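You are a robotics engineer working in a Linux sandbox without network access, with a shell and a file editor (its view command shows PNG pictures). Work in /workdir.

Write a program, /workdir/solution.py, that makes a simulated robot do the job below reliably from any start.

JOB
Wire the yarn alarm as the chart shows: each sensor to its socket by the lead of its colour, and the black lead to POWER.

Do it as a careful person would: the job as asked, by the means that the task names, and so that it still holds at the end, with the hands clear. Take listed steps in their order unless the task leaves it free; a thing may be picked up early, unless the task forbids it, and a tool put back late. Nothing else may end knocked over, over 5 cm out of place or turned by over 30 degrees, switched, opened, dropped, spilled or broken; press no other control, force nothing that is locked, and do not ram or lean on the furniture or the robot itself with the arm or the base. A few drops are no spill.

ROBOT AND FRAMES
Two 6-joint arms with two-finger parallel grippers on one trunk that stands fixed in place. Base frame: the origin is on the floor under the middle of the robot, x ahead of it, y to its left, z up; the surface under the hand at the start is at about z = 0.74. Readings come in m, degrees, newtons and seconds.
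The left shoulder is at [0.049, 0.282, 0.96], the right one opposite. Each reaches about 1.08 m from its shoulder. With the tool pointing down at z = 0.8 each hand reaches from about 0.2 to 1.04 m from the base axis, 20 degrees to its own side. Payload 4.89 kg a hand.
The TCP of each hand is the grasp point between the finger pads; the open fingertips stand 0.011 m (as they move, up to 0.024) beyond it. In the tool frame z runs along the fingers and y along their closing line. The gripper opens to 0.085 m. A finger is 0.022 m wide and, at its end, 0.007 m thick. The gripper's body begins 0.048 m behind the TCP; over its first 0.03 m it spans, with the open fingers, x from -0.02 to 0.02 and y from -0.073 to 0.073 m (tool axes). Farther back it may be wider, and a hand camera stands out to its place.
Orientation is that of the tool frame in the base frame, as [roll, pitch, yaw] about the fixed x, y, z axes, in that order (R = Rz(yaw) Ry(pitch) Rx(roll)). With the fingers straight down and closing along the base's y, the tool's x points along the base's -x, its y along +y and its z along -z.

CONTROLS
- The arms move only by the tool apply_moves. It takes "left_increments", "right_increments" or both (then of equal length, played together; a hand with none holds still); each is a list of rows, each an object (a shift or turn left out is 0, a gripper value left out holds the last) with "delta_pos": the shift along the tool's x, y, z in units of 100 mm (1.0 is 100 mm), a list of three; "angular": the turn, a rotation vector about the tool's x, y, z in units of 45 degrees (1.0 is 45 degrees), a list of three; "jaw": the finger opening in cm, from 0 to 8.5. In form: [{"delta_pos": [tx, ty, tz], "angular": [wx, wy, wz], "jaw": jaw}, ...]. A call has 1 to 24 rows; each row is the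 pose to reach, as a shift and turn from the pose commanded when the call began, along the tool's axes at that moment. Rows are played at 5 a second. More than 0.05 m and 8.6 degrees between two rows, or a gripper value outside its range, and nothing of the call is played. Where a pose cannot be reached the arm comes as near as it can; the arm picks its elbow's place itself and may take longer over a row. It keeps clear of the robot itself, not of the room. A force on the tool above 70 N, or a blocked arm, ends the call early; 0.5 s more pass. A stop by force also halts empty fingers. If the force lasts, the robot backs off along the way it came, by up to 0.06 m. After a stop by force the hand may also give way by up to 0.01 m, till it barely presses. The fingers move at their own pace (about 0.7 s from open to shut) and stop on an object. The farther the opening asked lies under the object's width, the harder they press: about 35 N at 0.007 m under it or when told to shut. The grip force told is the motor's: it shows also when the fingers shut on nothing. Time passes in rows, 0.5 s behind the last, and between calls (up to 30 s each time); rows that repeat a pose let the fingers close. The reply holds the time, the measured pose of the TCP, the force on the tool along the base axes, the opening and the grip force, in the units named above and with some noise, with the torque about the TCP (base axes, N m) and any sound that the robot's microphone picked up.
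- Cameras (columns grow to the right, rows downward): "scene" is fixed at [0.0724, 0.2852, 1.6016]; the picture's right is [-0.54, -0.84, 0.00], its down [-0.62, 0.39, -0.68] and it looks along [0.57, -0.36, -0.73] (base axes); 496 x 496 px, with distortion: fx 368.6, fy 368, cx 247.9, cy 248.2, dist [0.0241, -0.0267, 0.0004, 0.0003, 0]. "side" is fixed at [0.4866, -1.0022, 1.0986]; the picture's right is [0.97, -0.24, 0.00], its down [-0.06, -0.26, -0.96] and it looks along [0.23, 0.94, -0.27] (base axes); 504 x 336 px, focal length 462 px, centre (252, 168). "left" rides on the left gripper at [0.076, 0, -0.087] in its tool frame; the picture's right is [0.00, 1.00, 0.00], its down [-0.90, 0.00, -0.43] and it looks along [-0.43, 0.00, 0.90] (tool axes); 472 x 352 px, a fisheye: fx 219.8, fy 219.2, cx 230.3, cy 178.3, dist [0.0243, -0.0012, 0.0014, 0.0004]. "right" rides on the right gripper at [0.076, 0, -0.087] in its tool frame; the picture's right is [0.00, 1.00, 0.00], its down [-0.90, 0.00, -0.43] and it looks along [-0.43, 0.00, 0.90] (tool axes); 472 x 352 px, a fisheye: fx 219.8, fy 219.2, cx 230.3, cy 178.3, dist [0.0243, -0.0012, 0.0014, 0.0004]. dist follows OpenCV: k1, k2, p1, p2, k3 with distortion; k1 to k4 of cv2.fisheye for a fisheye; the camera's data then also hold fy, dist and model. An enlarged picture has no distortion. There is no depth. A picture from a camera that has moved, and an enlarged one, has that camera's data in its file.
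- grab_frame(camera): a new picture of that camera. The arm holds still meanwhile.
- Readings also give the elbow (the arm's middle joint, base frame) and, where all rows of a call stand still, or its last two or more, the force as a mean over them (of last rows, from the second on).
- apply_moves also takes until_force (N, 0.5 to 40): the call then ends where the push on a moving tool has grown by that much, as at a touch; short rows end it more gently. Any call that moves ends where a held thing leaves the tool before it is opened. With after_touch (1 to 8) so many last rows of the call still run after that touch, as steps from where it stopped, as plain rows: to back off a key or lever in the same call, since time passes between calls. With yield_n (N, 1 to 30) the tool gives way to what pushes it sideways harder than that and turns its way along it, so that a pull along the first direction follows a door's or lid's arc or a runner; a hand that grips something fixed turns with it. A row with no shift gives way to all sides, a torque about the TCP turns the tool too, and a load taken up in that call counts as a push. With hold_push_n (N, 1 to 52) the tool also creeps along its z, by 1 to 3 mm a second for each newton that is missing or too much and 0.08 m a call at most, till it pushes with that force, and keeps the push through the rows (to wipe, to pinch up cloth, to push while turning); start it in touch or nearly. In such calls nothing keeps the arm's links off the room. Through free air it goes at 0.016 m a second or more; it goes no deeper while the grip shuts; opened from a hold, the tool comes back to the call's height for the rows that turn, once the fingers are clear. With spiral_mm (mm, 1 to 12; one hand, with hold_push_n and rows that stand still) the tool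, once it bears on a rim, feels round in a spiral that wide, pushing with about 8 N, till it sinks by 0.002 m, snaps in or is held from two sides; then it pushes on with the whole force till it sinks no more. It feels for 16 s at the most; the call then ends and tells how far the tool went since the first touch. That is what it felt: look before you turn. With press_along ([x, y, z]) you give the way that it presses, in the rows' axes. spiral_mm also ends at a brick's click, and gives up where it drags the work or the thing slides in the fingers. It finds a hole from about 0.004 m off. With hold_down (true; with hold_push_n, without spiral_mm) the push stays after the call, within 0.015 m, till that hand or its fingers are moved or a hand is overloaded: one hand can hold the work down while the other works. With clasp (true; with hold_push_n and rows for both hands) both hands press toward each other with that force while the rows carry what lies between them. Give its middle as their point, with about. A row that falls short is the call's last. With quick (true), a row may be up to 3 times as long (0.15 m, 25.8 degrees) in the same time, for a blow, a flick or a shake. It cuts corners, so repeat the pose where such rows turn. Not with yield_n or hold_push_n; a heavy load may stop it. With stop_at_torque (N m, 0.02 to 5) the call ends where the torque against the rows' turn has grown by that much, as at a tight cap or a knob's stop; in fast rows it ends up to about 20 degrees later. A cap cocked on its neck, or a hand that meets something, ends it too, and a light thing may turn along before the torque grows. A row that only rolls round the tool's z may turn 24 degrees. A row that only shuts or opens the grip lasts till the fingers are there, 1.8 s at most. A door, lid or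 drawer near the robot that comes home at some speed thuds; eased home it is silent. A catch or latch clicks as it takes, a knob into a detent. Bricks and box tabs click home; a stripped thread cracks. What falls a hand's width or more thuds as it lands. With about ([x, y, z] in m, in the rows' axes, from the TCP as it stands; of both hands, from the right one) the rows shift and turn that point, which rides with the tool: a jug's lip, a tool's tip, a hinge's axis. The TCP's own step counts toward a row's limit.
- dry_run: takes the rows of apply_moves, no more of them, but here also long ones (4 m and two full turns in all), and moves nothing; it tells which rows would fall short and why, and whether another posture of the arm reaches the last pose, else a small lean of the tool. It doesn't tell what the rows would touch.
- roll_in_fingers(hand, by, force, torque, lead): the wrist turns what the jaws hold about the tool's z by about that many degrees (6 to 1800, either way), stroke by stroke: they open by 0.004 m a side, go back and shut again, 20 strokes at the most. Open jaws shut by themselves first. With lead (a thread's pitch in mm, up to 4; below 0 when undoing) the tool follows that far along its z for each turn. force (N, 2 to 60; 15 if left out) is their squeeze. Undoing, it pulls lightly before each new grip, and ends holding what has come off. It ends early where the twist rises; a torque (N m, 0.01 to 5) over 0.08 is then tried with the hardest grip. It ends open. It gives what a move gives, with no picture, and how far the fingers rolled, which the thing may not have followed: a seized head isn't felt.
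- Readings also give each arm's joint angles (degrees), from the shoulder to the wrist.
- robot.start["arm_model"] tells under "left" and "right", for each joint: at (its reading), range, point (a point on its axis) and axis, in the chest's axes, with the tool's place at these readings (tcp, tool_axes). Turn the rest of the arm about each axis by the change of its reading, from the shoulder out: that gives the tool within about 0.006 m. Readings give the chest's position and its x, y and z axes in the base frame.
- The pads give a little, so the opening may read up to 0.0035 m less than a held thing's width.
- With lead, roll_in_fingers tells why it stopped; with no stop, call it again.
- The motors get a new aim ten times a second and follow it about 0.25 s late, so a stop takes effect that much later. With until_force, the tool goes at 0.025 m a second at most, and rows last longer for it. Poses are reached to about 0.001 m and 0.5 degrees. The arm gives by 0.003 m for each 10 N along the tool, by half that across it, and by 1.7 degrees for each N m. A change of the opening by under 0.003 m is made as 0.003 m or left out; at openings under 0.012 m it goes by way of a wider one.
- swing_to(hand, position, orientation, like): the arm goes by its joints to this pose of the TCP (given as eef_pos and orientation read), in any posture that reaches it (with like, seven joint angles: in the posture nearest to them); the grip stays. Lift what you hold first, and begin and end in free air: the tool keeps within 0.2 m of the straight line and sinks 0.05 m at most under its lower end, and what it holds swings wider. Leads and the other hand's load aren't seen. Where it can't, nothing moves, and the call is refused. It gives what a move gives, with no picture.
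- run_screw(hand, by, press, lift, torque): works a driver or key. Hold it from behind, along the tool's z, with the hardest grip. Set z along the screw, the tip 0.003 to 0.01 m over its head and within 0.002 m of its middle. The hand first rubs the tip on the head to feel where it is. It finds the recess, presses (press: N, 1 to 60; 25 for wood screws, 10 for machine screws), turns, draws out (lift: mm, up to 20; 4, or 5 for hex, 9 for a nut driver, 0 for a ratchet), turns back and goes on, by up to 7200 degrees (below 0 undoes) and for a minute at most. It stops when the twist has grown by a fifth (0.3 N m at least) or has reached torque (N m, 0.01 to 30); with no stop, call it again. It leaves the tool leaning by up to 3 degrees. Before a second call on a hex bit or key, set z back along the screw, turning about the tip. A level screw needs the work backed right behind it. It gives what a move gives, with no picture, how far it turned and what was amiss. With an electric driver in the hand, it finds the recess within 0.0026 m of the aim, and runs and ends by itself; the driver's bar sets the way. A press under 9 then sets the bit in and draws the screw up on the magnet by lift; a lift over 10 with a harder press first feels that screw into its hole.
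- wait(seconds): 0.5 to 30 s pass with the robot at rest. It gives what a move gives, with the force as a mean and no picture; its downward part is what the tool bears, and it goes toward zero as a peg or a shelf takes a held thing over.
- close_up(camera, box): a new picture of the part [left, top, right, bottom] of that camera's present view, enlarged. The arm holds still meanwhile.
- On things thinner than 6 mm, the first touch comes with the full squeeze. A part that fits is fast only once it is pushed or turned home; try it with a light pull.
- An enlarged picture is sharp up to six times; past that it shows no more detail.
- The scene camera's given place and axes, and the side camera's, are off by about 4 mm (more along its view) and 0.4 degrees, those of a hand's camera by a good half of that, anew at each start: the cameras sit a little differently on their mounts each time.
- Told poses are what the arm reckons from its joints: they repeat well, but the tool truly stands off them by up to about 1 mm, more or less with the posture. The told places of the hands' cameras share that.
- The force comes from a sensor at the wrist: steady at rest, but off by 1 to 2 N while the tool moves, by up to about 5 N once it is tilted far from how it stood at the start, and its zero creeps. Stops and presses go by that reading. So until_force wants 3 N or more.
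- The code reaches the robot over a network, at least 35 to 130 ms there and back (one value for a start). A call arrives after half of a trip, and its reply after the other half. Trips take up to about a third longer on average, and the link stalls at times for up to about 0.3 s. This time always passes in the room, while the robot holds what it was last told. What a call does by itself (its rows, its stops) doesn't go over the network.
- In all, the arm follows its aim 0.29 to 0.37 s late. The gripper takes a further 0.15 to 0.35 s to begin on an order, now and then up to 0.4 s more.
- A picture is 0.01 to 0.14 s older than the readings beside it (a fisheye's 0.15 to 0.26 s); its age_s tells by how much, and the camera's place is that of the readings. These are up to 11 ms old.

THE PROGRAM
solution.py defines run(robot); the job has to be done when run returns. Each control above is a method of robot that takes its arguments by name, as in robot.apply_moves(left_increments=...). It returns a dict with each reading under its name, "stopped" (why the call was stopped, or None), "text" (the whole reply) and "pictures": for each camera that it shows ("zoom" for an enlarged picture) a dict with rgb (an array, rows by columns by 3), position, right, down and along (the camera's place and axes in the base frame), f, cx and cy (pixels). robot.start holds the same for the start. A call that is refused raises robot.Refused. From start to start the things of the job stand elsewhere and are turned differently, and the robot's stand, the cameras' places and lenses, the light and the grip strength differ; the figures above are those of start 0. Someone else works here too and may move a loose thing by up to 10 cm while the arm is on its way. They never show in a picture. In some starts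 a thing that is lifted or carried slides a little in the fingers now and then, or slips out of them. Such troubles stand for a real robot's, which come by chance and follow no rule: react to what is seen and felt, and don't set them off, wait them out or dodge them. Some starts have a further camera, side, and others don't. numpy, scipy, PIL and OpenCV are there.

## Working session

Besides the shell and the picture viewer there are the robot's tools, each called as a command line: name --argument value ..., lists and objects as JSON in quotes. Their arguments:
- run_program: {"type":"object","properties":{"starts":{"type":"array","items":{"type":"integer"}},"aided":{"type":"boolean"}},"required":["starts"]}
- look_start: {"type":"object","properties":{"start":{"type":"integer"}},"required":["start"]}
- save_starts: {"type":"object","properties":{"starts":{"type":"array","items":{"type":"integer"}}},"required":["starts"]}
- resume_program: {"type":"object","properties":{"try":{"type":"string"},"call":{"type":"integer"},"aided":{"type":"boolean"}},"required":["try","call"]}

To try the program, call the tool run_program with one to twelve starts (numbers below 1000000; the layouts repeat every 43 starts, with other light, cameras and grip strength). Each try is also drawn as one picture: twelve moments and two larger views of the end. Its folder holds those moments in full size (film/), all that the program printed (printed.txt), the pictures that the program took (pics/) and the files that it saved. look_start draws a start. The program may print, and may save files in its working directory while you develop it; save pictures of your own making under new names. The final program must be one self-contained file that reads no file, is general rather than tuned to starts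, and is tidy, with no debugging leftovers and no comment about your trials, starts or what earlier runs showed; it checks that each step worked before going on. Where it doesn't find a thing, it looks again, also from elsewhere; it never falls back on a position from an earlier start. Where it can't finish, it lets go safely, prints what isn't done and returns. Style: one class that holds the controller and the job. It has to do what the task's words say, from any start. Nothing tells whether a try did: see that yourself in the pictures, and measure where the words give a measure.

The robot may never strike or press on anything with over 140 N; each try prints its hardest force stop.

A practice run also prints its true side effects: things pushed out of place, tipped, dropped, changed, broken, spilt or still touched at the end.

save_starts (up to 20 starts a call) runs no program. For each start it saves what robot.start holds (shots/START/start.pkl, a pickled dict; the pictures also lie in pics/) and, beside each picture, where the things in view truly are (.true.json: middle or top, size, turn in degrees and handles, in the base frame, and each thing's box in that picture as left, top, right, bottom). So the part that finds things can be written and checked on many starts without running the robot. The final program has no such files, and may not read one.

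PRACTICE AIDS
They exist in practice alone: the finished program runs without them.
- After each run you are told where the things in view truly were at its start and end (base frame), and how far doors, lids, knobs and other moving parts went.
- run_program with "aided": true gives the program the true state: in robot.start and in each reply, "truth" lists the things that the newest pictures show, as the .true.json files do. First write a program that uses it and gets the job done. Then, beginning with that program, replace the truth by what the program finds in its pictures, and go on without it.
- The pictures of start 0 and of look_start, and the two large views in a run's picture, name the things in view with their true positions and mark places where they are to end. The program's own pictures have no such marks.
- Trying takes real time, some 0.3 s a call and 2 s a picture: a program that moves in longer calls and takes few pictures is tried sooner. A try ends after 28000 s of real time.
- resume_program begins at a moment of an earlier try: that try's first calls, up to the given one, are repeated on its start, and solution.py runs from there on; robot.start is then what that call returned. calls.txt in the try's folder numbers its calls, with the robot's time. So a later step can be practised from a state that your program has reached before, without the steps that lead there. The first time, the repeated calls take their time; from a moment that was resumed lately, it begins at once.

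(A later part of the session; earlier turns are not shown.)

```bash
cd /workdir && cat src/d_ctl.py
```

```text
# ------------------------------------------------------------------------------------- the program

class YarnAlarmWirer:
    """Controller and job. A step that fails raises RuntimeError, and the job goes on from what it then finds."""

    def __init__(self, robot):
        self.robot, self.now = robot, robot.start
        self.arms = {hand: self.measure_arm(hand) for hand in HANDS}
        self.cameras = {hand: self.camera_in_tool(hand) for hand in HANDS}
        self.mounts = {hand: np.zeros(6) for hand in HANDS}
        self.gains = {}
        self.table = TABLE_HEIGHT
        self.origin, self.yaw, self.chart = None, 0.0, None
        self.holes = {}  # (colour, "sensor" or "socket") -> mouth of the hole
        self.seated = set()  # keys of the holes that hold their plug
        self.held = {}  # hand -> front and axis of its plug, in the tool's axes

    # ------------------------------------------------------------------------------------ arms

    def pose(self, hand):
        turn = Rotation.from_euler("xyz", self.now[f"{hand}_orientation"], degrees=True)
        return np.array(self.now[f"{hand}_eef_pos"]), turn.as_matrix()

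    def force(self, hand):
        return np.array(self.now.get(f"{hand}_mean force", self.now[f"{hand}_wrist_force"]))

    def measure_arm(self, hand):
        model, chest = self.now["arm_model"][hand], np.array(self.now["chest position"])
        points, axes = np.array(model["point"]) + chest, np.array(model["axis"])
        length = sum(np.linalg.norm(np.cross(points[b] - points[a], axes[1])) for a, b in ((1, 3), (3, 4)))
        return {"base": points[0], "length": length, "offset": (points[5] - points[0]) @ axes[1],
                "link": abs((points[6] - points[5]) @ axes[5]),
                "tool": abs((model["tcp"] + chest - points[5]) @ axes[6])}

    def wrist(self, hand, position, fingers):
        """The three wrist joints, from the tool back, and the direction of the link between the first two."""
        arm = self.arms[hand]
        last = position - arm["tool"] * fingers
        out = last - arm["base"]
        across = heading(azimuth_of(out) + 90 - np.degrees(np.arcsin(arm["offset"] / np.hypot(*out[:2]))))
        link = unit(np.cross(fingers, across))
        middle = last - arm["link"] * link
        return np.array([last, middle, middle - arm["offset"] * across]), link

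    def spin(self, hand, position, axes):
        """The last joint's angle (rad) at a pose."""
        link = self.wrist(hand, position, axes[:, 2])[1]
        return np.arctan2(np.cross(axes[:, 0], link) @ axes[:, 2], -link @ axes[:, 0])

    def reaches(self, hand, position, axes):
        arm, first = self.arms[hand], self.wrist(hand, position, axes[:, 2])[0][2]
        stretch = np.linalg.norm(first - arm["base"]) / arm["length"]
        return 0.3 < stretch < 0.975 and abs(self.spin(hand, position, axes)) < np.radians(165)

    def between(self, hand, start, goal, share):
        """A pose on the way from one to another, such that the last joint keeps off its stops."""
        position = start[0] + (goal[0] - start[0]) * share
        fingers = unit(start[1][:, 2] * (1 - share) + goal[1][:, 2] * share)
        spin = self.spin(hand, *start) * (1 - share) + self.spin(hand, *goal) * share
        link = self.wrist(hand, position, fingers)[1]
        x = -link * np.cos(spin) - np.cross(fingers, link) * np.sin(spin)
        return position, np.stack([x, np.cross(fingers, x), fingers], 1)

    def play(self, rows, **options):
        """Play rows for one hand or both, and make sure that held plugs are still held."""
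        self.now = self.robot.apply_moves(**{f"{hand}_increments": r for hand, r in rows.items()}, **options)
        lost = [hand for hand in self.held if self.now[f"{hand}_opening"] < 0.009]
        for hand in lost:
            del self.held[hand]
        if lost:
            raise RuntimeError(f"the plug has left the {lost[0]} hand")

    def move(self, goals, pace=0.045, jaw=None, rest=0, **options):
        """Take the hands smoothly to their poses; false if a force ended the move on the way."""
        starts = {hand: self.pose(hand) for hand in goals}
        count = 1.0
        for hand, goal in goals.items():
            way = [self.between(hand, starts[hand], goal, share)[1] for share in np.linspace(0, 1, 11)]
            turn = 10 * max(Rotation.from_matrix(a.T @ b).magnitude() for a, b in zip(way, way[1:]))
            count = max(count, np.linalg.norm(goal[0] - starts[hand][0]) / pace, np.degrees(turn) / 7.5)
        calls = int(np.ceil(count / 15))
        count = int(np.ceil(1.25 * count / calls))
        eased = np.cumsum(np.minimum(np.minimum(np.arange(count), np.arange(count)[::-1]) + 0.5, count / 5))
        for call in range(calls):
            rows = {hand: [] for hand in goals}
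            for hand, goal in goals.items():
                here, axes = self.pose(hand)
                for share in (call + eased / eased[-1]) / calls:
                    position, turned = self.between(hand, starts[hand], goal, share)
                    row = {"delta_pos": (axes.T @ (position - here) * 10).tolist(),
                           "angular": (Rotation.from_matrix(axes.T @ turned).as_rotvec(degrees=True) / 45).tolist()}
                    rows[hand].append(row if jaw is None or hand in self.held else {**row, "jaw": jaw})
                rows[hand] += rows[hand][-1:] * (rest if call == calls - 1 else 0)
            self.play(rows, **options)
            if self.now["stopped"]:
                return False
        return True

    def go(self, goals, within=0.01, **options):
        """Move through free air and make sure that the hands arrive."""
        for _ in range(3):
            if not self.move(goals, **options):
                self.settle()
                raise RuntimeError("a hand was stopped on its way")
            miss = max(np.linalg.norm(self.pose(hand)[0] - goal[0]) for hand, goal in goals.items())
            if miss < within:
                return
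        if miss > max(within, 0.003):
            raise RuntimeError("a hand does not reach its place")

    def shift(self, hand, by, **options):
        position, axes = self.pose(hand)
        return self.move({hand: (position + by, axes)}, **options)

    def settle(self, seconds=0.6):
        self.play({hand: [{}] * min(int(seconds * 5), 24) for hand in HANDS})

    def open(self, hand, jaw):
        self.held.pop(hand, None)
        self.play({hand: [{"jaw": jaw}] * 4})

    def shut(self, hand, front, axis):
        """Shut the fingers on the plug at this place and make sure that they hold just that."""
        self.play({hand: [{"jaw": 0.0}] * 5})
        if not 0.0105 < self.now[f"{hand}_opening"] < 0.0145:
            self.open(hand, 3.0)
            raise RuntimeError("the fingers did not shut on a plug")
        position, axes = self.pose(hand)
        self.held[hand] = (axes.T @ (front - position) * [1, 0, 1], unit(axes.T @ axis * [1, 0, 1]))

    # ------------------------------------------------------------------------------- clearance

    def place(self, ahead, left, height=0.0):
        """A point given from the middle of the socket row, at a height over the table."""
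        return self.origin + heading(self.yaw) * ahead + heading(self.yaw + 90) * left + UP * height

    def distance(self, points):
        """How far points are from the box, the sensors, the adaptor, the seated plugs and the chart."""
        axes = np.stack([heading(self.yaw), heading(self.yaw + 90), UP], 1)
        blocks = [((-0.004, 0, 0), (0.038, 0.139, BOX_HEIGHT)), ((0, 0, 0), (0.012, 0.16, 0.005)),
                  ((0.115, 0, 0), (0.032, 0.158, SENSOR_HEIGHT)), ((0.107, 0, 0), (0.02, 0.19, 0.006)),
                  ((0.267, -0.3, 0), (0.04, 0.024, 0.032))]
        blocks += [((self.holes[key] - self.origin) @ axes, (0.007, 0.007, 0.04)) for key in self.seated]
        local = (points - self.origin) @ axes
        gaps = [np.abs(local - middle) - half for middle, half in blocks]
        if self.chart:
            right, up = chart_axes(self.chart[1])
            local = (points - self.chart[0]) @ np.stack([right, up, np.cross(up, right)], 1)
            gaps.append(np.abs(local - [0, CHART_HEIGHT / 2, 0.03]) - [CHART_WIDTH / 2, CHART_HEIGHT / 2, 0.04])
        return np.min([np.linalg.norm(np.maximum(gap, 0), axis=-1) for gap in gaps], 0)

    def clearance(self, hand, position, axes, jaw):
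        """The least gap between the hand at a pose and the things on the table."""
        half = jaw / 200
        balls = [(0.076, 0, -0.087, 0.027), (0, 0, -0.1, 0.042), (0, 0, -0.14, 0.042), (0, 0, -0.19, 0.048)]
        for side in (-1, 1):
            balls += [(x, side * (half + y), z, r) for x in (-0.007, 0.007)
                      for y, z, r in ((0.004, 0.02, 0.004), (0.007, 0.0, 0.007))]
            balls += [(0, side * (half + 0.018), -0.03, 0.018), (0, side * (half + 0.022), -0.065, 0.02)]
        balls = np.array(balls)
        middles = np.vstack([position + balls[:, :3] @ axes.T, self.wrist(hand, position, axes[:, 2])[0]])
        return (self.distance(middles) - np.append(balls[:, 3], [0.07] * 3)).min()

    def travel(self, goals, height=0.16, **options):
        """Move by way of a safe height over the table."""
        def raised(position, axes):
            return np.append(position[:2], max(position[2], self.table + height)), axes

        for way in ({hand: raised(*self.pose(hand)) for hand in goals}, {h: raised(*g) for h, g in goals.items()}):
            ends = [(way[hand][0], self.pose(hand)[0], goals[hand][0]) for hand in goals]
            if all(max(np.linalg.norm(e[0] - e[k]) for e in ends) > 0.01 for k in (1, 2)):
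                self.go(way, pace=options.get("pace", 0.045))
        self.go(goals, **options)

    # --------------------------------------------------------------------------------- cameras

    def camera_in_tool(self, hand):
        pic, (position, axes) = self.now["pictures"][hand], self.pose(hand)
        return {**pic, "position": axes.T @ (pic["position"] - position),
                **{key: axes.T @ pic[key] for key in ("right", "down", "along")}}

    def look(self, hand, points=None):
        """A corrected picture from a hand's camera, enlarged round the points if some are given."""
        if points is None:
            pic = self.robot.grab_frame(camera=hand)["pictures"][hand]
        else:
            (position, axes), camera = self.pose(hand), self.cameras[hand]
            pixels, size = project(camera, (np.array(points) - position) @ axes), camera["rgb"].shape[1::-1]
            half = np.clip(np.ptp(pixels, axis=0).max() / 2 + 8, 40, min(size) / 2 - 2)
            middle = np.clip((pixels.min(0) + pixels.max(0)) / 2, half + 1, np.array(size) - half - 1)
            box = [int(v) for v in (*(middle - half), *(middle + half))]
            pic = self.robot.close_up(camera=hand, box=box)["pictures"]["zoom"]
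        pic = {**pic, **{key: np.array(pic[key], float) for key in ("position", "right", "down", "along")}}
        if hand not in self.gains:
            self.gains[hand] = white_balance(pic, self.table)
        return remounted({**pic, "rgb": pic["rgb"] * self.gains[hand]}, self.mounts[hand])

    def look_at_plug(self, hand, front, axis):
        return self.look(hand, [front + axis * 0.02, front - axis * 0.045])

    def past_fingers(self, hand, points):
        """Which points the hand's open fingers leave in sight."""
        position, axes = self.pose(hand)
        x, _, z = np.moveaxis((points - position) @ axes - self.cameras[hand]["position"], -1, 0)
        return x > -0.6 * z

    def viewpoint(self, hand, target, distance, lean=0.0, azimuth=0.0):
        """A pose from which the camera sees the target, leaning from the arm's side as far as the reach needs."""
        outward = azimuth_of(target - self.arms[hand]["base"])
        for extra in range(0, 41, 5):
            axes = Rotation.from_rotvec(heading(outward - 90) * np.radians(extra)).as_matrix() @ leaning(azimuth, lean)
            position = target - axes @ (unit(SIGHT) * distance + self.cameras[hand]["position"])
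            if self.reaches(hand, position, axes):
                break
        return position, axes

    def home(self, hand):
        """The pose from which a hand overlooks its own side of the table."""
        return self.viewpoint(hand, self.place(0.07, SIDE[hand] * 0.32), 0.35)

    # ---------------------------------------------------------------------------------- survey

    def survey(self):
        """Find the holes, true up the cameras on them, and read from the chart which lead goes where."""
        self.go({hand: (np.array([0.5, SIDE[hand] * 0.45, self.table + 0.3]), leaning(0, 0)) for hand in HANDS}, jaw=8.5)
        sensor_colours = self.find_rig()
        holes, numerals = self.measure_holes()
        for colour, hole in zip(sensor_colours, holes[6:]):
            self.holes[colour, "sensor"] = hole
        for colour, number in self.read_chart(numerals).items():
            self.holes[colour, "socket"] = holes[number]

    def find_rig(self):
        """Find the sensors and the chart roughly; gives the sensors' colours from the left."""
        for x, y, height in ((0.6, -0.02, 0.29), (0.52, -0.15, 0.36), (0.66, 0.1, 0.34)):
            self.go({"right": (np.array([x, y, self.table + height]), leaning(0, 40))}, within=0.03, rest=3)
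            labels = find_labels(self.look("right"), self.table + SENSOR_HEIGHT)
            if labels:
                middle, self.yaw, colours = labels
                self.origin = middle + heading(self.yaw) * (LABEL_TO_HOLE - ROW_GAP) - UP * SENSOR_HEIGHT
                pic = self.look("right", [self.place(0.3, side * 0.28, 0.15) for side in (-1, 1)])
                self.chart = find_chart(pic, self.place(0.27, 0), self.yaw, 0.2, 36)
                if self.chart:
                    return colours
        raise RuntimeError("the sensors or the chart were not found")

    def measure_holes(self):
        """Look at the holes from several sides with both hands; gives the holes and the box's numerals."""
        rows, sightings, nearest = None, [], None
        for hand in ("right", "left"):
            for distance, lean, azimuth in ((0.33, 0, 0), (0.22, 0, 0), (0.25, 0, 45), (0.25, 0, -45), (0.22, 25, -20)):
                view = self.viewpoint(hand, self.place(0.05, 0, 0.045), distance, lean, azimuth * SIDE[hand])
                self.go({hand: view}, within=0.03, rest=4)
                if hand not in self.gains:
                    self.look(hand)
                pic = self.look(hand, [self.place(x, y, 0.045) for x in (-0.04, 0.125) for y in (-0.15, 0.15)])
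                if rows is None or None in rows:
                    rows = [find_hole_row(pic, self.place(0, 0, BOX_HEIGHT), self.yaw, SOCKET_PITCH, 6),
                            find_hole_row(pic, self.place(ROW_GAP, 0, SENSOR_HEIGHT), self.yaw, SENSOR_PITCH, 5)]
                    if None in rows:
                        continue
                guesses = np.vstack([row_of(*rows[0], SOCKET_PITCH, 6), row_of(*rows[1], SENSOR_PITCH, 5)])
                found = {k: find_hole(pic, guess, 0.009) for k, guess in enumerate(guesses)}
                found = {k: hole for k, hole in found.items() if hole is not None}
                if len(found) >= 4:
                    sightings.append((hand, pic, list(found), project(pic, list(found.values()))))
            self.go({hand: self.home(hand)})
        if any(sum(s[0] == hand for s in sightings) < 2 for hand in HANDS):
            raise RuntimeError("the holes were not found")
        holes, self.mounts = calibrate(sightings, rows)
        self.origin = holes[:6].mean(0) - UP * BOX_HEIGHT
        self.table, self.yaw = self.origin[2], azimuth_of(holes[0] - holes[5]) - 90
        ahead, right = heading(self.yaw), heading(self.yaw - 90)
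        numerals = [[glyph(remounted(pic, self.mounts[hand]), hole - ahead * 0.025, right, ahead, 0.018)
                     for hand, pic, _, _ in sightings] for hole in holes[:6]]
        return holes, [[shape for shape in shapes if shape is not None] for shapes in numerals]

    def read_chart(self, numerals):
        """Each colour's socket, counted from the left. The socket without a numeral is POWER."""
        for hand, distance, lean in (("right", 0.36, 45), ("left", 0.36, 45), ("right", 0.44, 35), ("left", 0.3, 50)):
            foot, yaw, _ = self.chart
            right, up = chart_axes(yaw)
            view = self.viewpoint(hand, foot + right * 0.05 + up * 0.135, distance, lean, yaw)
            self.go({hand: view}, within=0.05, rest=3)
            pic = self.look(hand, [foot + right * u + up * w for u in (-0.09, 0.17) for w in (0.02, 0.25)])
            self.go({hand: self.home(hand)})
            self.chart = find_chart(pic, foot, yaw, 0.06, 9) or self.chart
            foot, yaw, colours = self.chart
            right, up = chart_axes(yaw)
            printed = {colour: glyph(pic, foot + up * height + right * CHART_NUMERALS, right, up, 0.018)
                       for colour, height in zip(colours, CHART_ROWS) if colour != "black"}
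            match = np.array([[max([0.0] + [a @ b for b in shapes if a is not None]) for shapes in numerals]
                              for a in printed.values()])
            lines, sockets = linear_sum_assignment(-match)
            if match[lines, sockets].min() > 0.88:
                return {**dict(zip(printed, sockets)), "black": (set(range(6)) - set(sockets)).pop()}
        raise RuntimeError("the chart could not be read")
```

```bash
cd /workdir && cat src/e_job.py src/z_dev.py src/x1.py
```

```text
    # ------------------------------------------------------------------------------ picking up

    def lookouts(self):
        """Poses from which to search the table: each hand's home first, then other places."""
        yield {hand: self.home(hand) for hand in HANDS}
        for ahead, aside in ((0.2, 0.36), (-0.03, 0.3), (0.08, 0.5)):
            yield {hand: self.viewpoint(hand, self.place(ahead, SIDE[hand] * aside), 0.38) for hand in HANDS}
        for hand in HANDS:
            yield {OTHER[hand]: self.home(OTHER[hand]),
                   hand: self.viewpoint(hand, self.place(0.07, SIDE[hand] * 0.06), 0.35)}

    def lying_plugs(self, hand, colour):
        """The loose plugs of a colour that a hand sees: front, axis and whether a cable runs beside each."""
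        pic = self.look(hand)
        middle = np.append(pic["position"][:2], self.table + BARREL_RADIUS) + heading(0) * 0.06
        plane = grid(middle, heading(0), heading(90), span(0.26, 0.0015), span(0.26, 0.0015))
        allowed = self.past_fingers(hand, plane) & (self.distance(plane) > 0.002)
        plugs = []
        for _, front, axis in find_plugs(pic, colour, plane, allowed):
            near = self.look_at_plug(hand, front, axis)
            front, axis, shown = fit_plug([near], colour, front, axis, [0.005, 0.005, 0.001], [0.03, 0.03, 0.2])
            if shown > 0.75:
                beside = grid(front, -axis, np.cross(UP, axis), np.arange(0.013, 0.026, 0.001), span(0.021, 0.001))
                others = [likeness(near, c) for c in (*COLOURS, "black") if c != "black" or colour != "black"]
                cables = cv2.erode(sample(near, np.max(others, 0), beside), np.ones((2, 2)))
                plugs.append((front, axis, np.delete(cables, range(12, 32), 1).sum() > 6))
            if len(plugs) == (1 if colour == "black" else 2):
                break
        return plugs

    def grasp(self, front, axis, lean, way, crowded):
        """The pose that takes a lying plug with one corner of the pads just over the table or over a cable.

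        The fingers lean toward the pin if way is 1, and toward the cable if it is -1.
        """
        axes = leaning(azimuth_of(-way * axis), -lean)
        corner = front - axis * (BARREL_LENGTH / 2 + way * (0.005 if lean else PAD_HALF_WIDTH))
        return corner - UP * (0.0025 if crowded else 0.0053) - axes @ [-PAD_HALF_WIDTH, 0, PAD_END], axes

    def choose_grasp(self, plugs, failed):
        """The best hand, plug and grasp. Only a flat grasp is fit for plugging in; others need a second grip."""
        choices = []
        for (front, axis, crowded), hand, (lean, way, cost) in product(plugs, HANDS, GRASPS):
            position, axes = self.grasp(front, axis, lean, way, crowded)
            if not all(self.reaches(hand, position + UP * up, axes) for up in (0, 0.1)):
                continue
            gap = min(self.clearance(hand, position + UP * up, axes, jaw) for up, jaw in
                      ((0, 2.4), (0.02, 2.4), (0.05, 4), (0.1, 7), (0.16, 7)))
            aside = SIDE[hand] * (self.wrist(hand, position, axes[:, 2])[0][0] - self.origin)[1]
            cost += 3 * crowded + 2 * (gap < 0.008) + 20 * max(-aside, 0) - min(gap, 0.03) * 20
            cost += 2 * sum(np.linalg.norm(front - place) < 0.01 and (lean, way) == old for place, old in failed)
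            if gap > 0.002 and aside > -0.1:
                choices.append((cost, len(choices), hand, front, axis, (lean, way, crowded)))
        return min(choices)[2:] if choices else None

    def pick_up(self, colour, failed):
        """Find a loose plug of this colour and lift it a little."""
        for views in self.lookouts():
            self.travel(views, within=0.03, jaw=8.5, rest=3)
            plugs = []
            for hand in sorted(views, key=lambda h: h != self.seen_by.get(colour)):
                plugs = plugs or self.lying_plugs(hand, colour)
            choice = self.choose_grasp(plugs, failed)
            if choice:
                break
        else:
            raise LookupError(f"no {colour} plug was found within reach")
        hand, front, axis, manner = choice
        failed.append((front, manner[:2]))
        self.travel({OTHER[hand]: self.home(OTHER[hand])}, within=0.03)
        position, axes = self.grasp(front, axis, *manner)
        aside = max((axes[:, 1] * 0.035, axes[:, 1] * -0.035),
                    key=lambda v: self.clearance(hand, position + UP * 0.08 + v, axes, 7))
        pics = []
        for offset, jaw in ((UP * 0.08 + aside, 7.0), (UP * 0.05, 4.0)):
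            self.travel({hand: (position + offset, axes)}, height=0.16 * (not pics), jaw=jaw, rest=4)
            pics.append(self.look_at_plug(hand, front, axis))
        front, axis, shown = fit_plug(pics, colour, front, axis, [0.004, 0.004, 0.001], [0.03, 0.03, 0.1])
        if shown < 0.6:
            raise RuntimeError(f"the {colour} plug is no longer where it was seen")
        position, axes = self.grasp(front, axis, *manner)
        self.go({hand: (position + UP * 0.02, axes)}, within=0.0007, jaw=2.4, rest=3)
        if not self.move({hand: (position, axes)}, pace=0.003, until_force=4):
            self.shift(hand, UP * 0.002)
        self.shut(hand, front, axis)
        self.shift(hand, UP * 0.04, pace=0.01, rest=3)
        self.check_grip(hand, colour)
        failed.pop()

    def check_grip(self, hand, colour):
        """Measure how the plug now sits in the fingers."""
        (position, axes), (front, axis) = self.pose(hand), self.held[hand]
        front, axis = position + axes @ front, axes @ axis
        pic = self.look_at_plug(hand, front, axis)
        front, axis, shown = fit_plug([pic], colour, front, axis, 0.001, 0.04, reach=0.003)
        if shown > (0.35 if colour == "black" else 0.6):
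            self.held[hand] = (axes.T @ (front - position), axes.T @ axis)

    def grips_well(self, hand):
        """Whether the grip will do for pushing the plug home."""
        front, axis = self.held[hand]
        x, _, z = (front - np.outer(np.arange(0, BARREL_LENGTH, 0.0005), axis)).T
        bite = 0.0005 * np.sum((np.abs(x) < PAD_HALF_WIDTH) & (z < PAD_END))
        free = (front - [PAD_HALF_WIDTH, 0, PAD_END]) @ axis
        return bite > 0.008 and free > 0.002 and 20 < np.degrees(np.arctan2(axis[0], axis[2])) < 46

    # --------------------------------------------------------------------------- the other end

    def upright_grasp(self, front, axis, azimuth):
        """The pose that takes a plug which points down, fit for pushing it home."""
        axes = turn_between(-UP, axis) @ leaning(azimuth, PLUG_LEAN)
        return front - axis * 0.009 - axes @ [0.005, 0, PAD_END], axes

    def hanging_poses(self, holder):
        """Where the free plug is to hang, over the table and in reach, and the holder's pose for that."""
        taker, side, (front, axis) = OTHER[holder], SIDE[holder], self.held[holder]
        axes = leaning(side * 90, PLUG_LEAN - 90) if axis[0] > 0 else leaning(-side * 45, 45)
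        rise = UP * (HANG_LENGTH + 0.04 * max((axes @ axis)[2], 0)) + axes @ axis * [0.075, 0.075, 0] - axes @ front
        for aside, ahead in product(np.arange(0.26, 0, -0.02), (0.03, 0.0)):
            place = self.place(ahead, side * aside, 0.13)
            beyond = self.upright_grasp(place + heading(side * 45) * 0.04, -UP, side * 45)
            if self.reaches(taker, *beyond) and self.reaches(holder, place + rise, axes):
                break
        return place, (place + rise, axes)

    def hang(self, holder):
        """Raise one plug till the other hangs free; a second hand that holds that one lets it go."""
        taker, azimuth, (place, top) = OTHER[holder], SIDE[holder] * 45, self.hanging_poses(holder)
        if taker in self.held:
            position, axes = self.upright_grasp(place, -UP, azimuth)
            self.abreast()
            self.go({holder: top, taker: (position - heading(azimuth) * 0.07 + UP * 0.05, axes)}, pace=0.03)
            self.open(taker, 8.5)
        else:
            above = np.append(self.pose(holder)[0][:2], top[0][2])
            above = next((p for p in np.linspace(above, top[0], 8) if self.reaches(holder, p, top[1])), top[0])
            self.go({holder: (above, top[1])}, pace=0.025)
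            self.go({holder: top}, pace=0.015)
        return place, azimuth

    def take_other_end(self, holder, colour):
        """Let the lead hang from the holder and take its free plug with the other hand."""
        hand, (front, azimuth) = OTHER[holder], self.hang(holder)
        position, axes = self.upright_grasp(front, -UP, azimuth)
        ahead, left, pics, rays = heading(azimuth), heading(azimuth + 90), [], []
        for aside in (-0.03, 0.03):
            self.travel({hand: (position - ahead * 0.11 + left * aside + UP * 0.04, axes)}, jaw=8.5, rest=4)
            if not pics:
                self.settle(3.0)
            plane = grid(front, -UP, left, span(0.13, 0.001), span(0.1, 0.001))
            pics.append(self.look(hand, [front + UP * 0.11, front - UP * 0.09]))
            found = find_plugs(pics[-1], colour, plane, angles=range(-40, 41, 10))
            if not found:
                raise RuntimeError(f"the other {colour} plug does not hang free")
            rays.append(unit(found[0][1] - pics[-1]["position"]))
        across = [np.eye(3) - np.outer(ray, ray) for ray in rays]
        front = np.linalg.solve(sum(across), sum(m @ pic["position"] for m, pic in zip(across, pics)))
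        front, axis, shown = fit_plug(pics, colour, front, found[0][2], 0.01, 0.2)
        if shown < 0.6:
            raise RuntimeError(f"the hanging {colour} plug could not be measured")
        position, axes = self.upright_grasp(front, axis, azimuth)
        pics = []
        for offset in (left * 0.025 - ahead * 0.05, np.zeros(3)):
            self.go({hand: (position + offset, axes)}, pace=0.015, jaw=7.0, rest=4)
            pics.append(self.look_at_plug(hand, front, axis))
        front, axis, shown = fit_plug(pics, colour, front, axis, 0.004, 0.1)
        if shown < 0.6:
            raise RuntimeError(f"the hanging {colour} plug does not keep still")
        self.go({hand: self.upright_grasp(front, axis, azimuth)}, within=0.0007, jaw=2.4, rest=3)
        self.shut(hand, front, axis)
        self.check_grip(hand, colour)

    # ----------------------------------------------------------------------------- plugging in

    def over(self, hand, point, azimuth):
        """The pose that holds the hand's plug upright with the front of its barrel at a point."""
        (front, axis), axes = self.held[hand], leaning(azimuth, PLUG_LEAN)
        if self.grips_well(hand):
            axes = turn_between(axes @ axis, -UP) @ axes
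        return point - axes @ front, axes

    def abreast(self):
        """Bring the two hands, which hold one lead, side by side over the box."""
        aside = np.clip(np.mean([self.pose(hand)[0][1] for hand in HANDS]) - self.origin[1], -0.1, 0.1)
        self.go({hand: self.over(hand, self.place(0.02, aside + SIDE[hand] * 0.1, 0.22), -SIDE[hand] * 25)
                 for hand in HANDS}, pace=0.03)

    def approach(self, hand, hole, liked):
        """The azimuth from which a hand best pushes its plug into a hole, with its cost."""
        choices = []
        for azimuth in -SIDE[hand] * np.arange(-20, 61, 10):
            if all(self.reaches(hand, *self.over(hand, hole + UP * up, azimuth)) for up in (0, 0.1)):
                gap = self.clearance(hand, *self.over(hand, hole + UP * 0.003, azimuth), 1.3)
                choices.append((abs(azimuth - liked) / 100 - 50 * min(gap, 0.01), azimuth))
        return min(choices, default=(np.inf, 0.0))

    def plug_in_next(self, colour, keys):
        """Push one held plug into its hole, while a second hand keeps the other end clear."""
        choices = []
        for hand in self.held:
            for key in keys:
                cost, azimuth = self.approach(hand, self.holes[key], -SIDE[hand] * 10)
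                if len(keys) == 2:
                    last = self.holes[keys[1 - keys.index(key)]]
                    cost += self.approach(OTHER[hand], last, 0)[0] + 0.3 * (hand == "left") + 0.5 * (key[1] == "socket")
                choices.append((cost, hand, key, azimuth))
        cost, hand, key, azimuth = min(choices)
        if cost == np.inf:
            raise LookupError(f"the hole for the {colour} plug is out of reach")
        hole, other = self.holes[key], OTHER[hand]
        if other in self.held:
            self.abreast()
        for height in (0.1, 0.03):
            goals = {hand: self.over(hand, hole + UP * height, azimuth)}
            if other in self.held:
                beside = np.append(hole[:2], self.table + 0.2) + heading(self.yaw + 90) * SIDE[other] * 0.19
                goals[other] = self.over(other, beside - heading(self.yaw) * 0.05, -SIDE[other] * 35)
            self.go(goals, pace=0.025, rest=3)
        self.check_grip(hand, colour)
        if not self.grips_well(hand):
            raise RuntimeError(f"the {colour} plug has shifted in the fingers")
        self.push_home(hand, key, azimuth)
        self.seated.add(key)
        self.let_go(hand)
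        self.travel({hand: self.home(hand)}, within=0.03, jaw=8.5)

    def height_over(self, hand, hole):
        position, axes = self.pose(hand)
        return (position + axes @ self.held[hand][0] - hole)[2]

    def push_home(self, hand, key, azimuth):
        """Feel for the hole with light straight pecks, then push till the plug snaps in."""
        hole, pin = self.holes[key], POWER_PIN_LENGTH if key[0] == "black" else PIN_LENGTH
        for along, across in PECKS:
            aim = hole + heading(azimuth) * along + heading(azimuth + 90) * across
            self.go({hand: self.over(hand, aim + UP * (pin + 0.004), azimuth)}, within=0.0004, pace=0.005, rest=3)
            idle = self.force(hand)
            self.shift(hand, -UP * 0.012, pace=0.002, until_force=6)
            if self.height_over(hand, hole) < pin - 0.003:
                break
            self.unload(hand, idle)
            self.shift(hand, UP * 0.004)
        else:
            raise RuntimeError(f"the {key[0]} plug does not find its {key[1]}")
        snapped = False
        for push in (24, 32):
            more = push - (self.force(hand) - idle)[2]
            self.shift(hand, -UP * (self.height_over(hand, hole) + 0.018), pace=0.003, until_force=max(more, 3))
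            snapped = snapped or "snap" in str(self.now.get("heard"))
            if snapped:
                break
        self.unload(hand, idle)
        if not snapped:
            raise RuntimeError(f"the {key[0]} plug does not snap into its {key[1]}")

    def unload(self, hand, idle):
        """Give way till the tool bears no more than it did in free air."""
        for _ in range(4):
            load = self.force(hand) - idle
            if np.linalg.norm(load) < 4:
                break
            self.shift(hand, load * [0.0002, 0.0002, 0.0004], rest=2)

    def let_go(self, hand):
        self.open(hand, 2.4)
        self.shift(hand, self.pose(hand)[1][:, 2] * -0.07, pace=0.015)

    # --------------------------------------------------------------------------------- the job

    def wire(self, colour):
        """Seat the plugs of one lead, step by step from whatever state it is in."""
        failed = []
        for _ in range(20):
            keys = [key for key in self.holes if key[0] == colour and key not in self.seated]
            if not keys:
                return
            try:
                poor = [hand for hand in self.held if not self.grips_well(hand)]
                if not self.held:
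                    self.pick_up(colour, failed)
                elif len(self.held) < len(keys):
                    self.take_other_end(next(iter(self.held)), colour)
                elif poor and len(self.held) == 2:
                    self.take_other_end(OTHER[poor[0]], colour)
                else:
                    self.plug_in_next(colour, keys)
            except (RuntimeError, self.robot.Refused) as setback:
                print(f"{colour} lead: {setback}")
                if len(failed) > 4 or DEV_STOP: raise LookupError('stop')

    def run(self):
        self.seen_by = dict(yellow='left', green='left', blue='left', orange='right', red='right', black='right')
        self.survey()
        for colour in (*COLOURS, "black"):
            self.wire(colour)


def run(robot):
    YarnAlarmWirer(robot).run()


# ---- dev logging
DEV_STOP = True
import sys, time, pickle, traceback
np.set_printoptions(precision=4, suppress=True, linewidth=200)
LOG = open('log.txt', 'w', buffering=1)
def log(*a): print(*a, file=LOG)
T = {}
_W = YarnAlarmWirer
class Spy:
    def __init__(s, r): s.r = r; s.start = r.start; s.Refused = r.Refused; s.n = 0; s.truth = None
    def __getattr__(s, k):
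        def f(**a):
            t = time.time(); o = getattr(s.r, k)(**a); s.n += 1; T[k] = T.get(k, 0) + time.time() - t
            if o.get('truth'): s.truth = o['truth']
            if k == 'apply_moves' and (o['stopped'] or o.get('heard') or 'until_force' in a):
                h = 'left' if 'left_increments' in a else 'right'
                log('   #%d' % s.n, h, a.get('until_force') and round(a['until_force']), '|', (o['stopped'] or '').replace('the force on the tool changed by as much as was asked', 'F').split(';')[0][:110], '|', o.get('heard'), o[h + '_eef_pos'], 'F', o[h + '_wrist_force'], o[h + '_opening'])
            return o
        return f
def _wrap(name, after=None):
    f = getattr(_W, name)
    def g(s, *a, **k):
        if not after: log('#%d t=%.0f' % (s.robot.n, s.now['clock']), name, *[x for x in a if isinstance(x, (str, tuple, float))])
        r = f(s, *a, **k)
        if after: after(s, r, *a)
        return r
    setattr(_W, name, g)
for n in 'find_rig measure_holes read_chart pick_up take_other_end plug_in_next push_home let_go abreast unplug'.split():
    if hasattr(_W, n): _wrap(n)
def _grip(s, r, hand, colour):
    p, R = s.pose(hand); f, a = s.held[hand]; t = [x for x in (s.robot.truth or []) if x['name'] == colour + ' plug']
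    m = p + R @ (f - a * .011); e = ''
    if t:
        t = min(t, key=lambda x: np.linalg.norm(x['centre'] - m)); e = 'est-true(tool) %s' % np.round(R.T @ (m - t['centre']) * 1000, 1) + ' tilt %s est %.1f' % (t.get('tilt'), np.degrees(np.arcsin(abs((R @ a)[2]))))
    log('   #%d grip' % s.robot.n, hand, np.round(f * 1000, 1), 'ang %.1f' % np.degrees(np.arctan2(a[0], a[2])), 'ok' if s.grips_well(hand) else 'POOR', s.now[hand + '_opening'], e)
_wrap('check_grip', _grip)
_wrap('choose_grasp', lambda s, r, plugs, failed: log('   plugs', [(np.round(f - s.origin, 3).tolist(), round(azimuth_of(a)), bool(c)) for f, a, c in plugs], '->', r and (r[0], np.round(r[1] - s.origin, 3), r[3])))
_wrap('height_over', lambda s, r, *a: log('      height %.1f' % (r * 1000)))
_wrap('survey', lambda s, r: log('   origin', s.origin, s.yaw, 'mounts', {h: np.round(m * 1000, 1) for h, m in s.mounts.items()}, 'chart', s.chart[0] - s.origin, s.chart[1], {k[0]: round((s.origin[1] + .154 - v[1]) / .044) for k, v in s.holes.items() if k[1] == 'socket'}, 'sensor', s.holes['blue', 'sensor'] - s.origin))
_move = _W.move
def move(s, goals, *a, **k):
    if s.origin is not None:
        for h, g in goals.items():
            st = s.pose(h); c = [s.clearance(h, *s.between(h, st, g, u), s.now[h + '_opening'] * 100) for u in np.linspace(0, 1, 9)]
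            if min(c) < min(.01, c[0] - .002, c[-1] - .002) or min(c) < 0: log('   TIGHT #%d' % s.robot.n, h, np.round(np.array(c) * 1000))
    r = _move(s, goals, *a, **k)
    for h, g in goals.items():
        e = s.pose(h)[0] - g[0]
        if r and np.linalg.norm(e) > .003 and 'until_force' not in k: log('   SHORT #%d' % s.robot.n, h, np.round(e * 1000, 1))
    return r
_W.move = move
_fit = fit_plug
def fit_plug(pics, colour, front, axis, *a, **k):
    r = _fit(pics, colour, front, axis, *a, **k)
    log('      fit', len(pics), 'moved', np.round((r[0] - front) * 1000, 1), 'turn %.1f' % np.degrees(np.linalg.norm(np.cross(axis, r[1]))), 'shown %.2f' % r[2], r[0], r[1])
    return r
_print = print
def print(*a, **k):
    _print(*a, **k)
    if 'file' not in k: _print('!!', *a, file=LOG)
def run(robot):
    w = _W(Spy(robot)); t = time.time()
    try: w.run()
    except LookupError as e: log('LOOKUP', e if type(e) is LookupError else traceback.format_exc())
    except Exception: log(traceback.format_exc())
    log('end', w.robot.n, w.now['clock'], sorted(w.seated), round(time.time() - t), {k: round(v) for k, v in T.items()}, 'cpu', round(time.process_time()))
    _print('seated', len(w.seated))
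    pickle.dump({k: v for k, v in w.__dict__.items() if k not in ('robot', 'now')}, open('state.pkl', 'wb'))

def revive(robot, run, **over):
    st = pickle.load(open(f'/workdir/runs/{run}/state.pkl', 'rb')); w = _W.__new__(_W); w.__dict__.update(st); w.__dict__.update(over)
    w.robot = Spy(robot); w.now = robot.wait(seconds=.5); return w
def run(robot):
    w = revive(robot, '012_start30')
    for i in range(24):
        r = robot.grab_frame(camera='left')
        log(w.now['clock'], [(t['centre'], t['tilt']) for t in r['truth'] if t['name'] == 'yellow plug'])
        if i % 4 == 3: w.now = robot.wait(seconds=3.)
```

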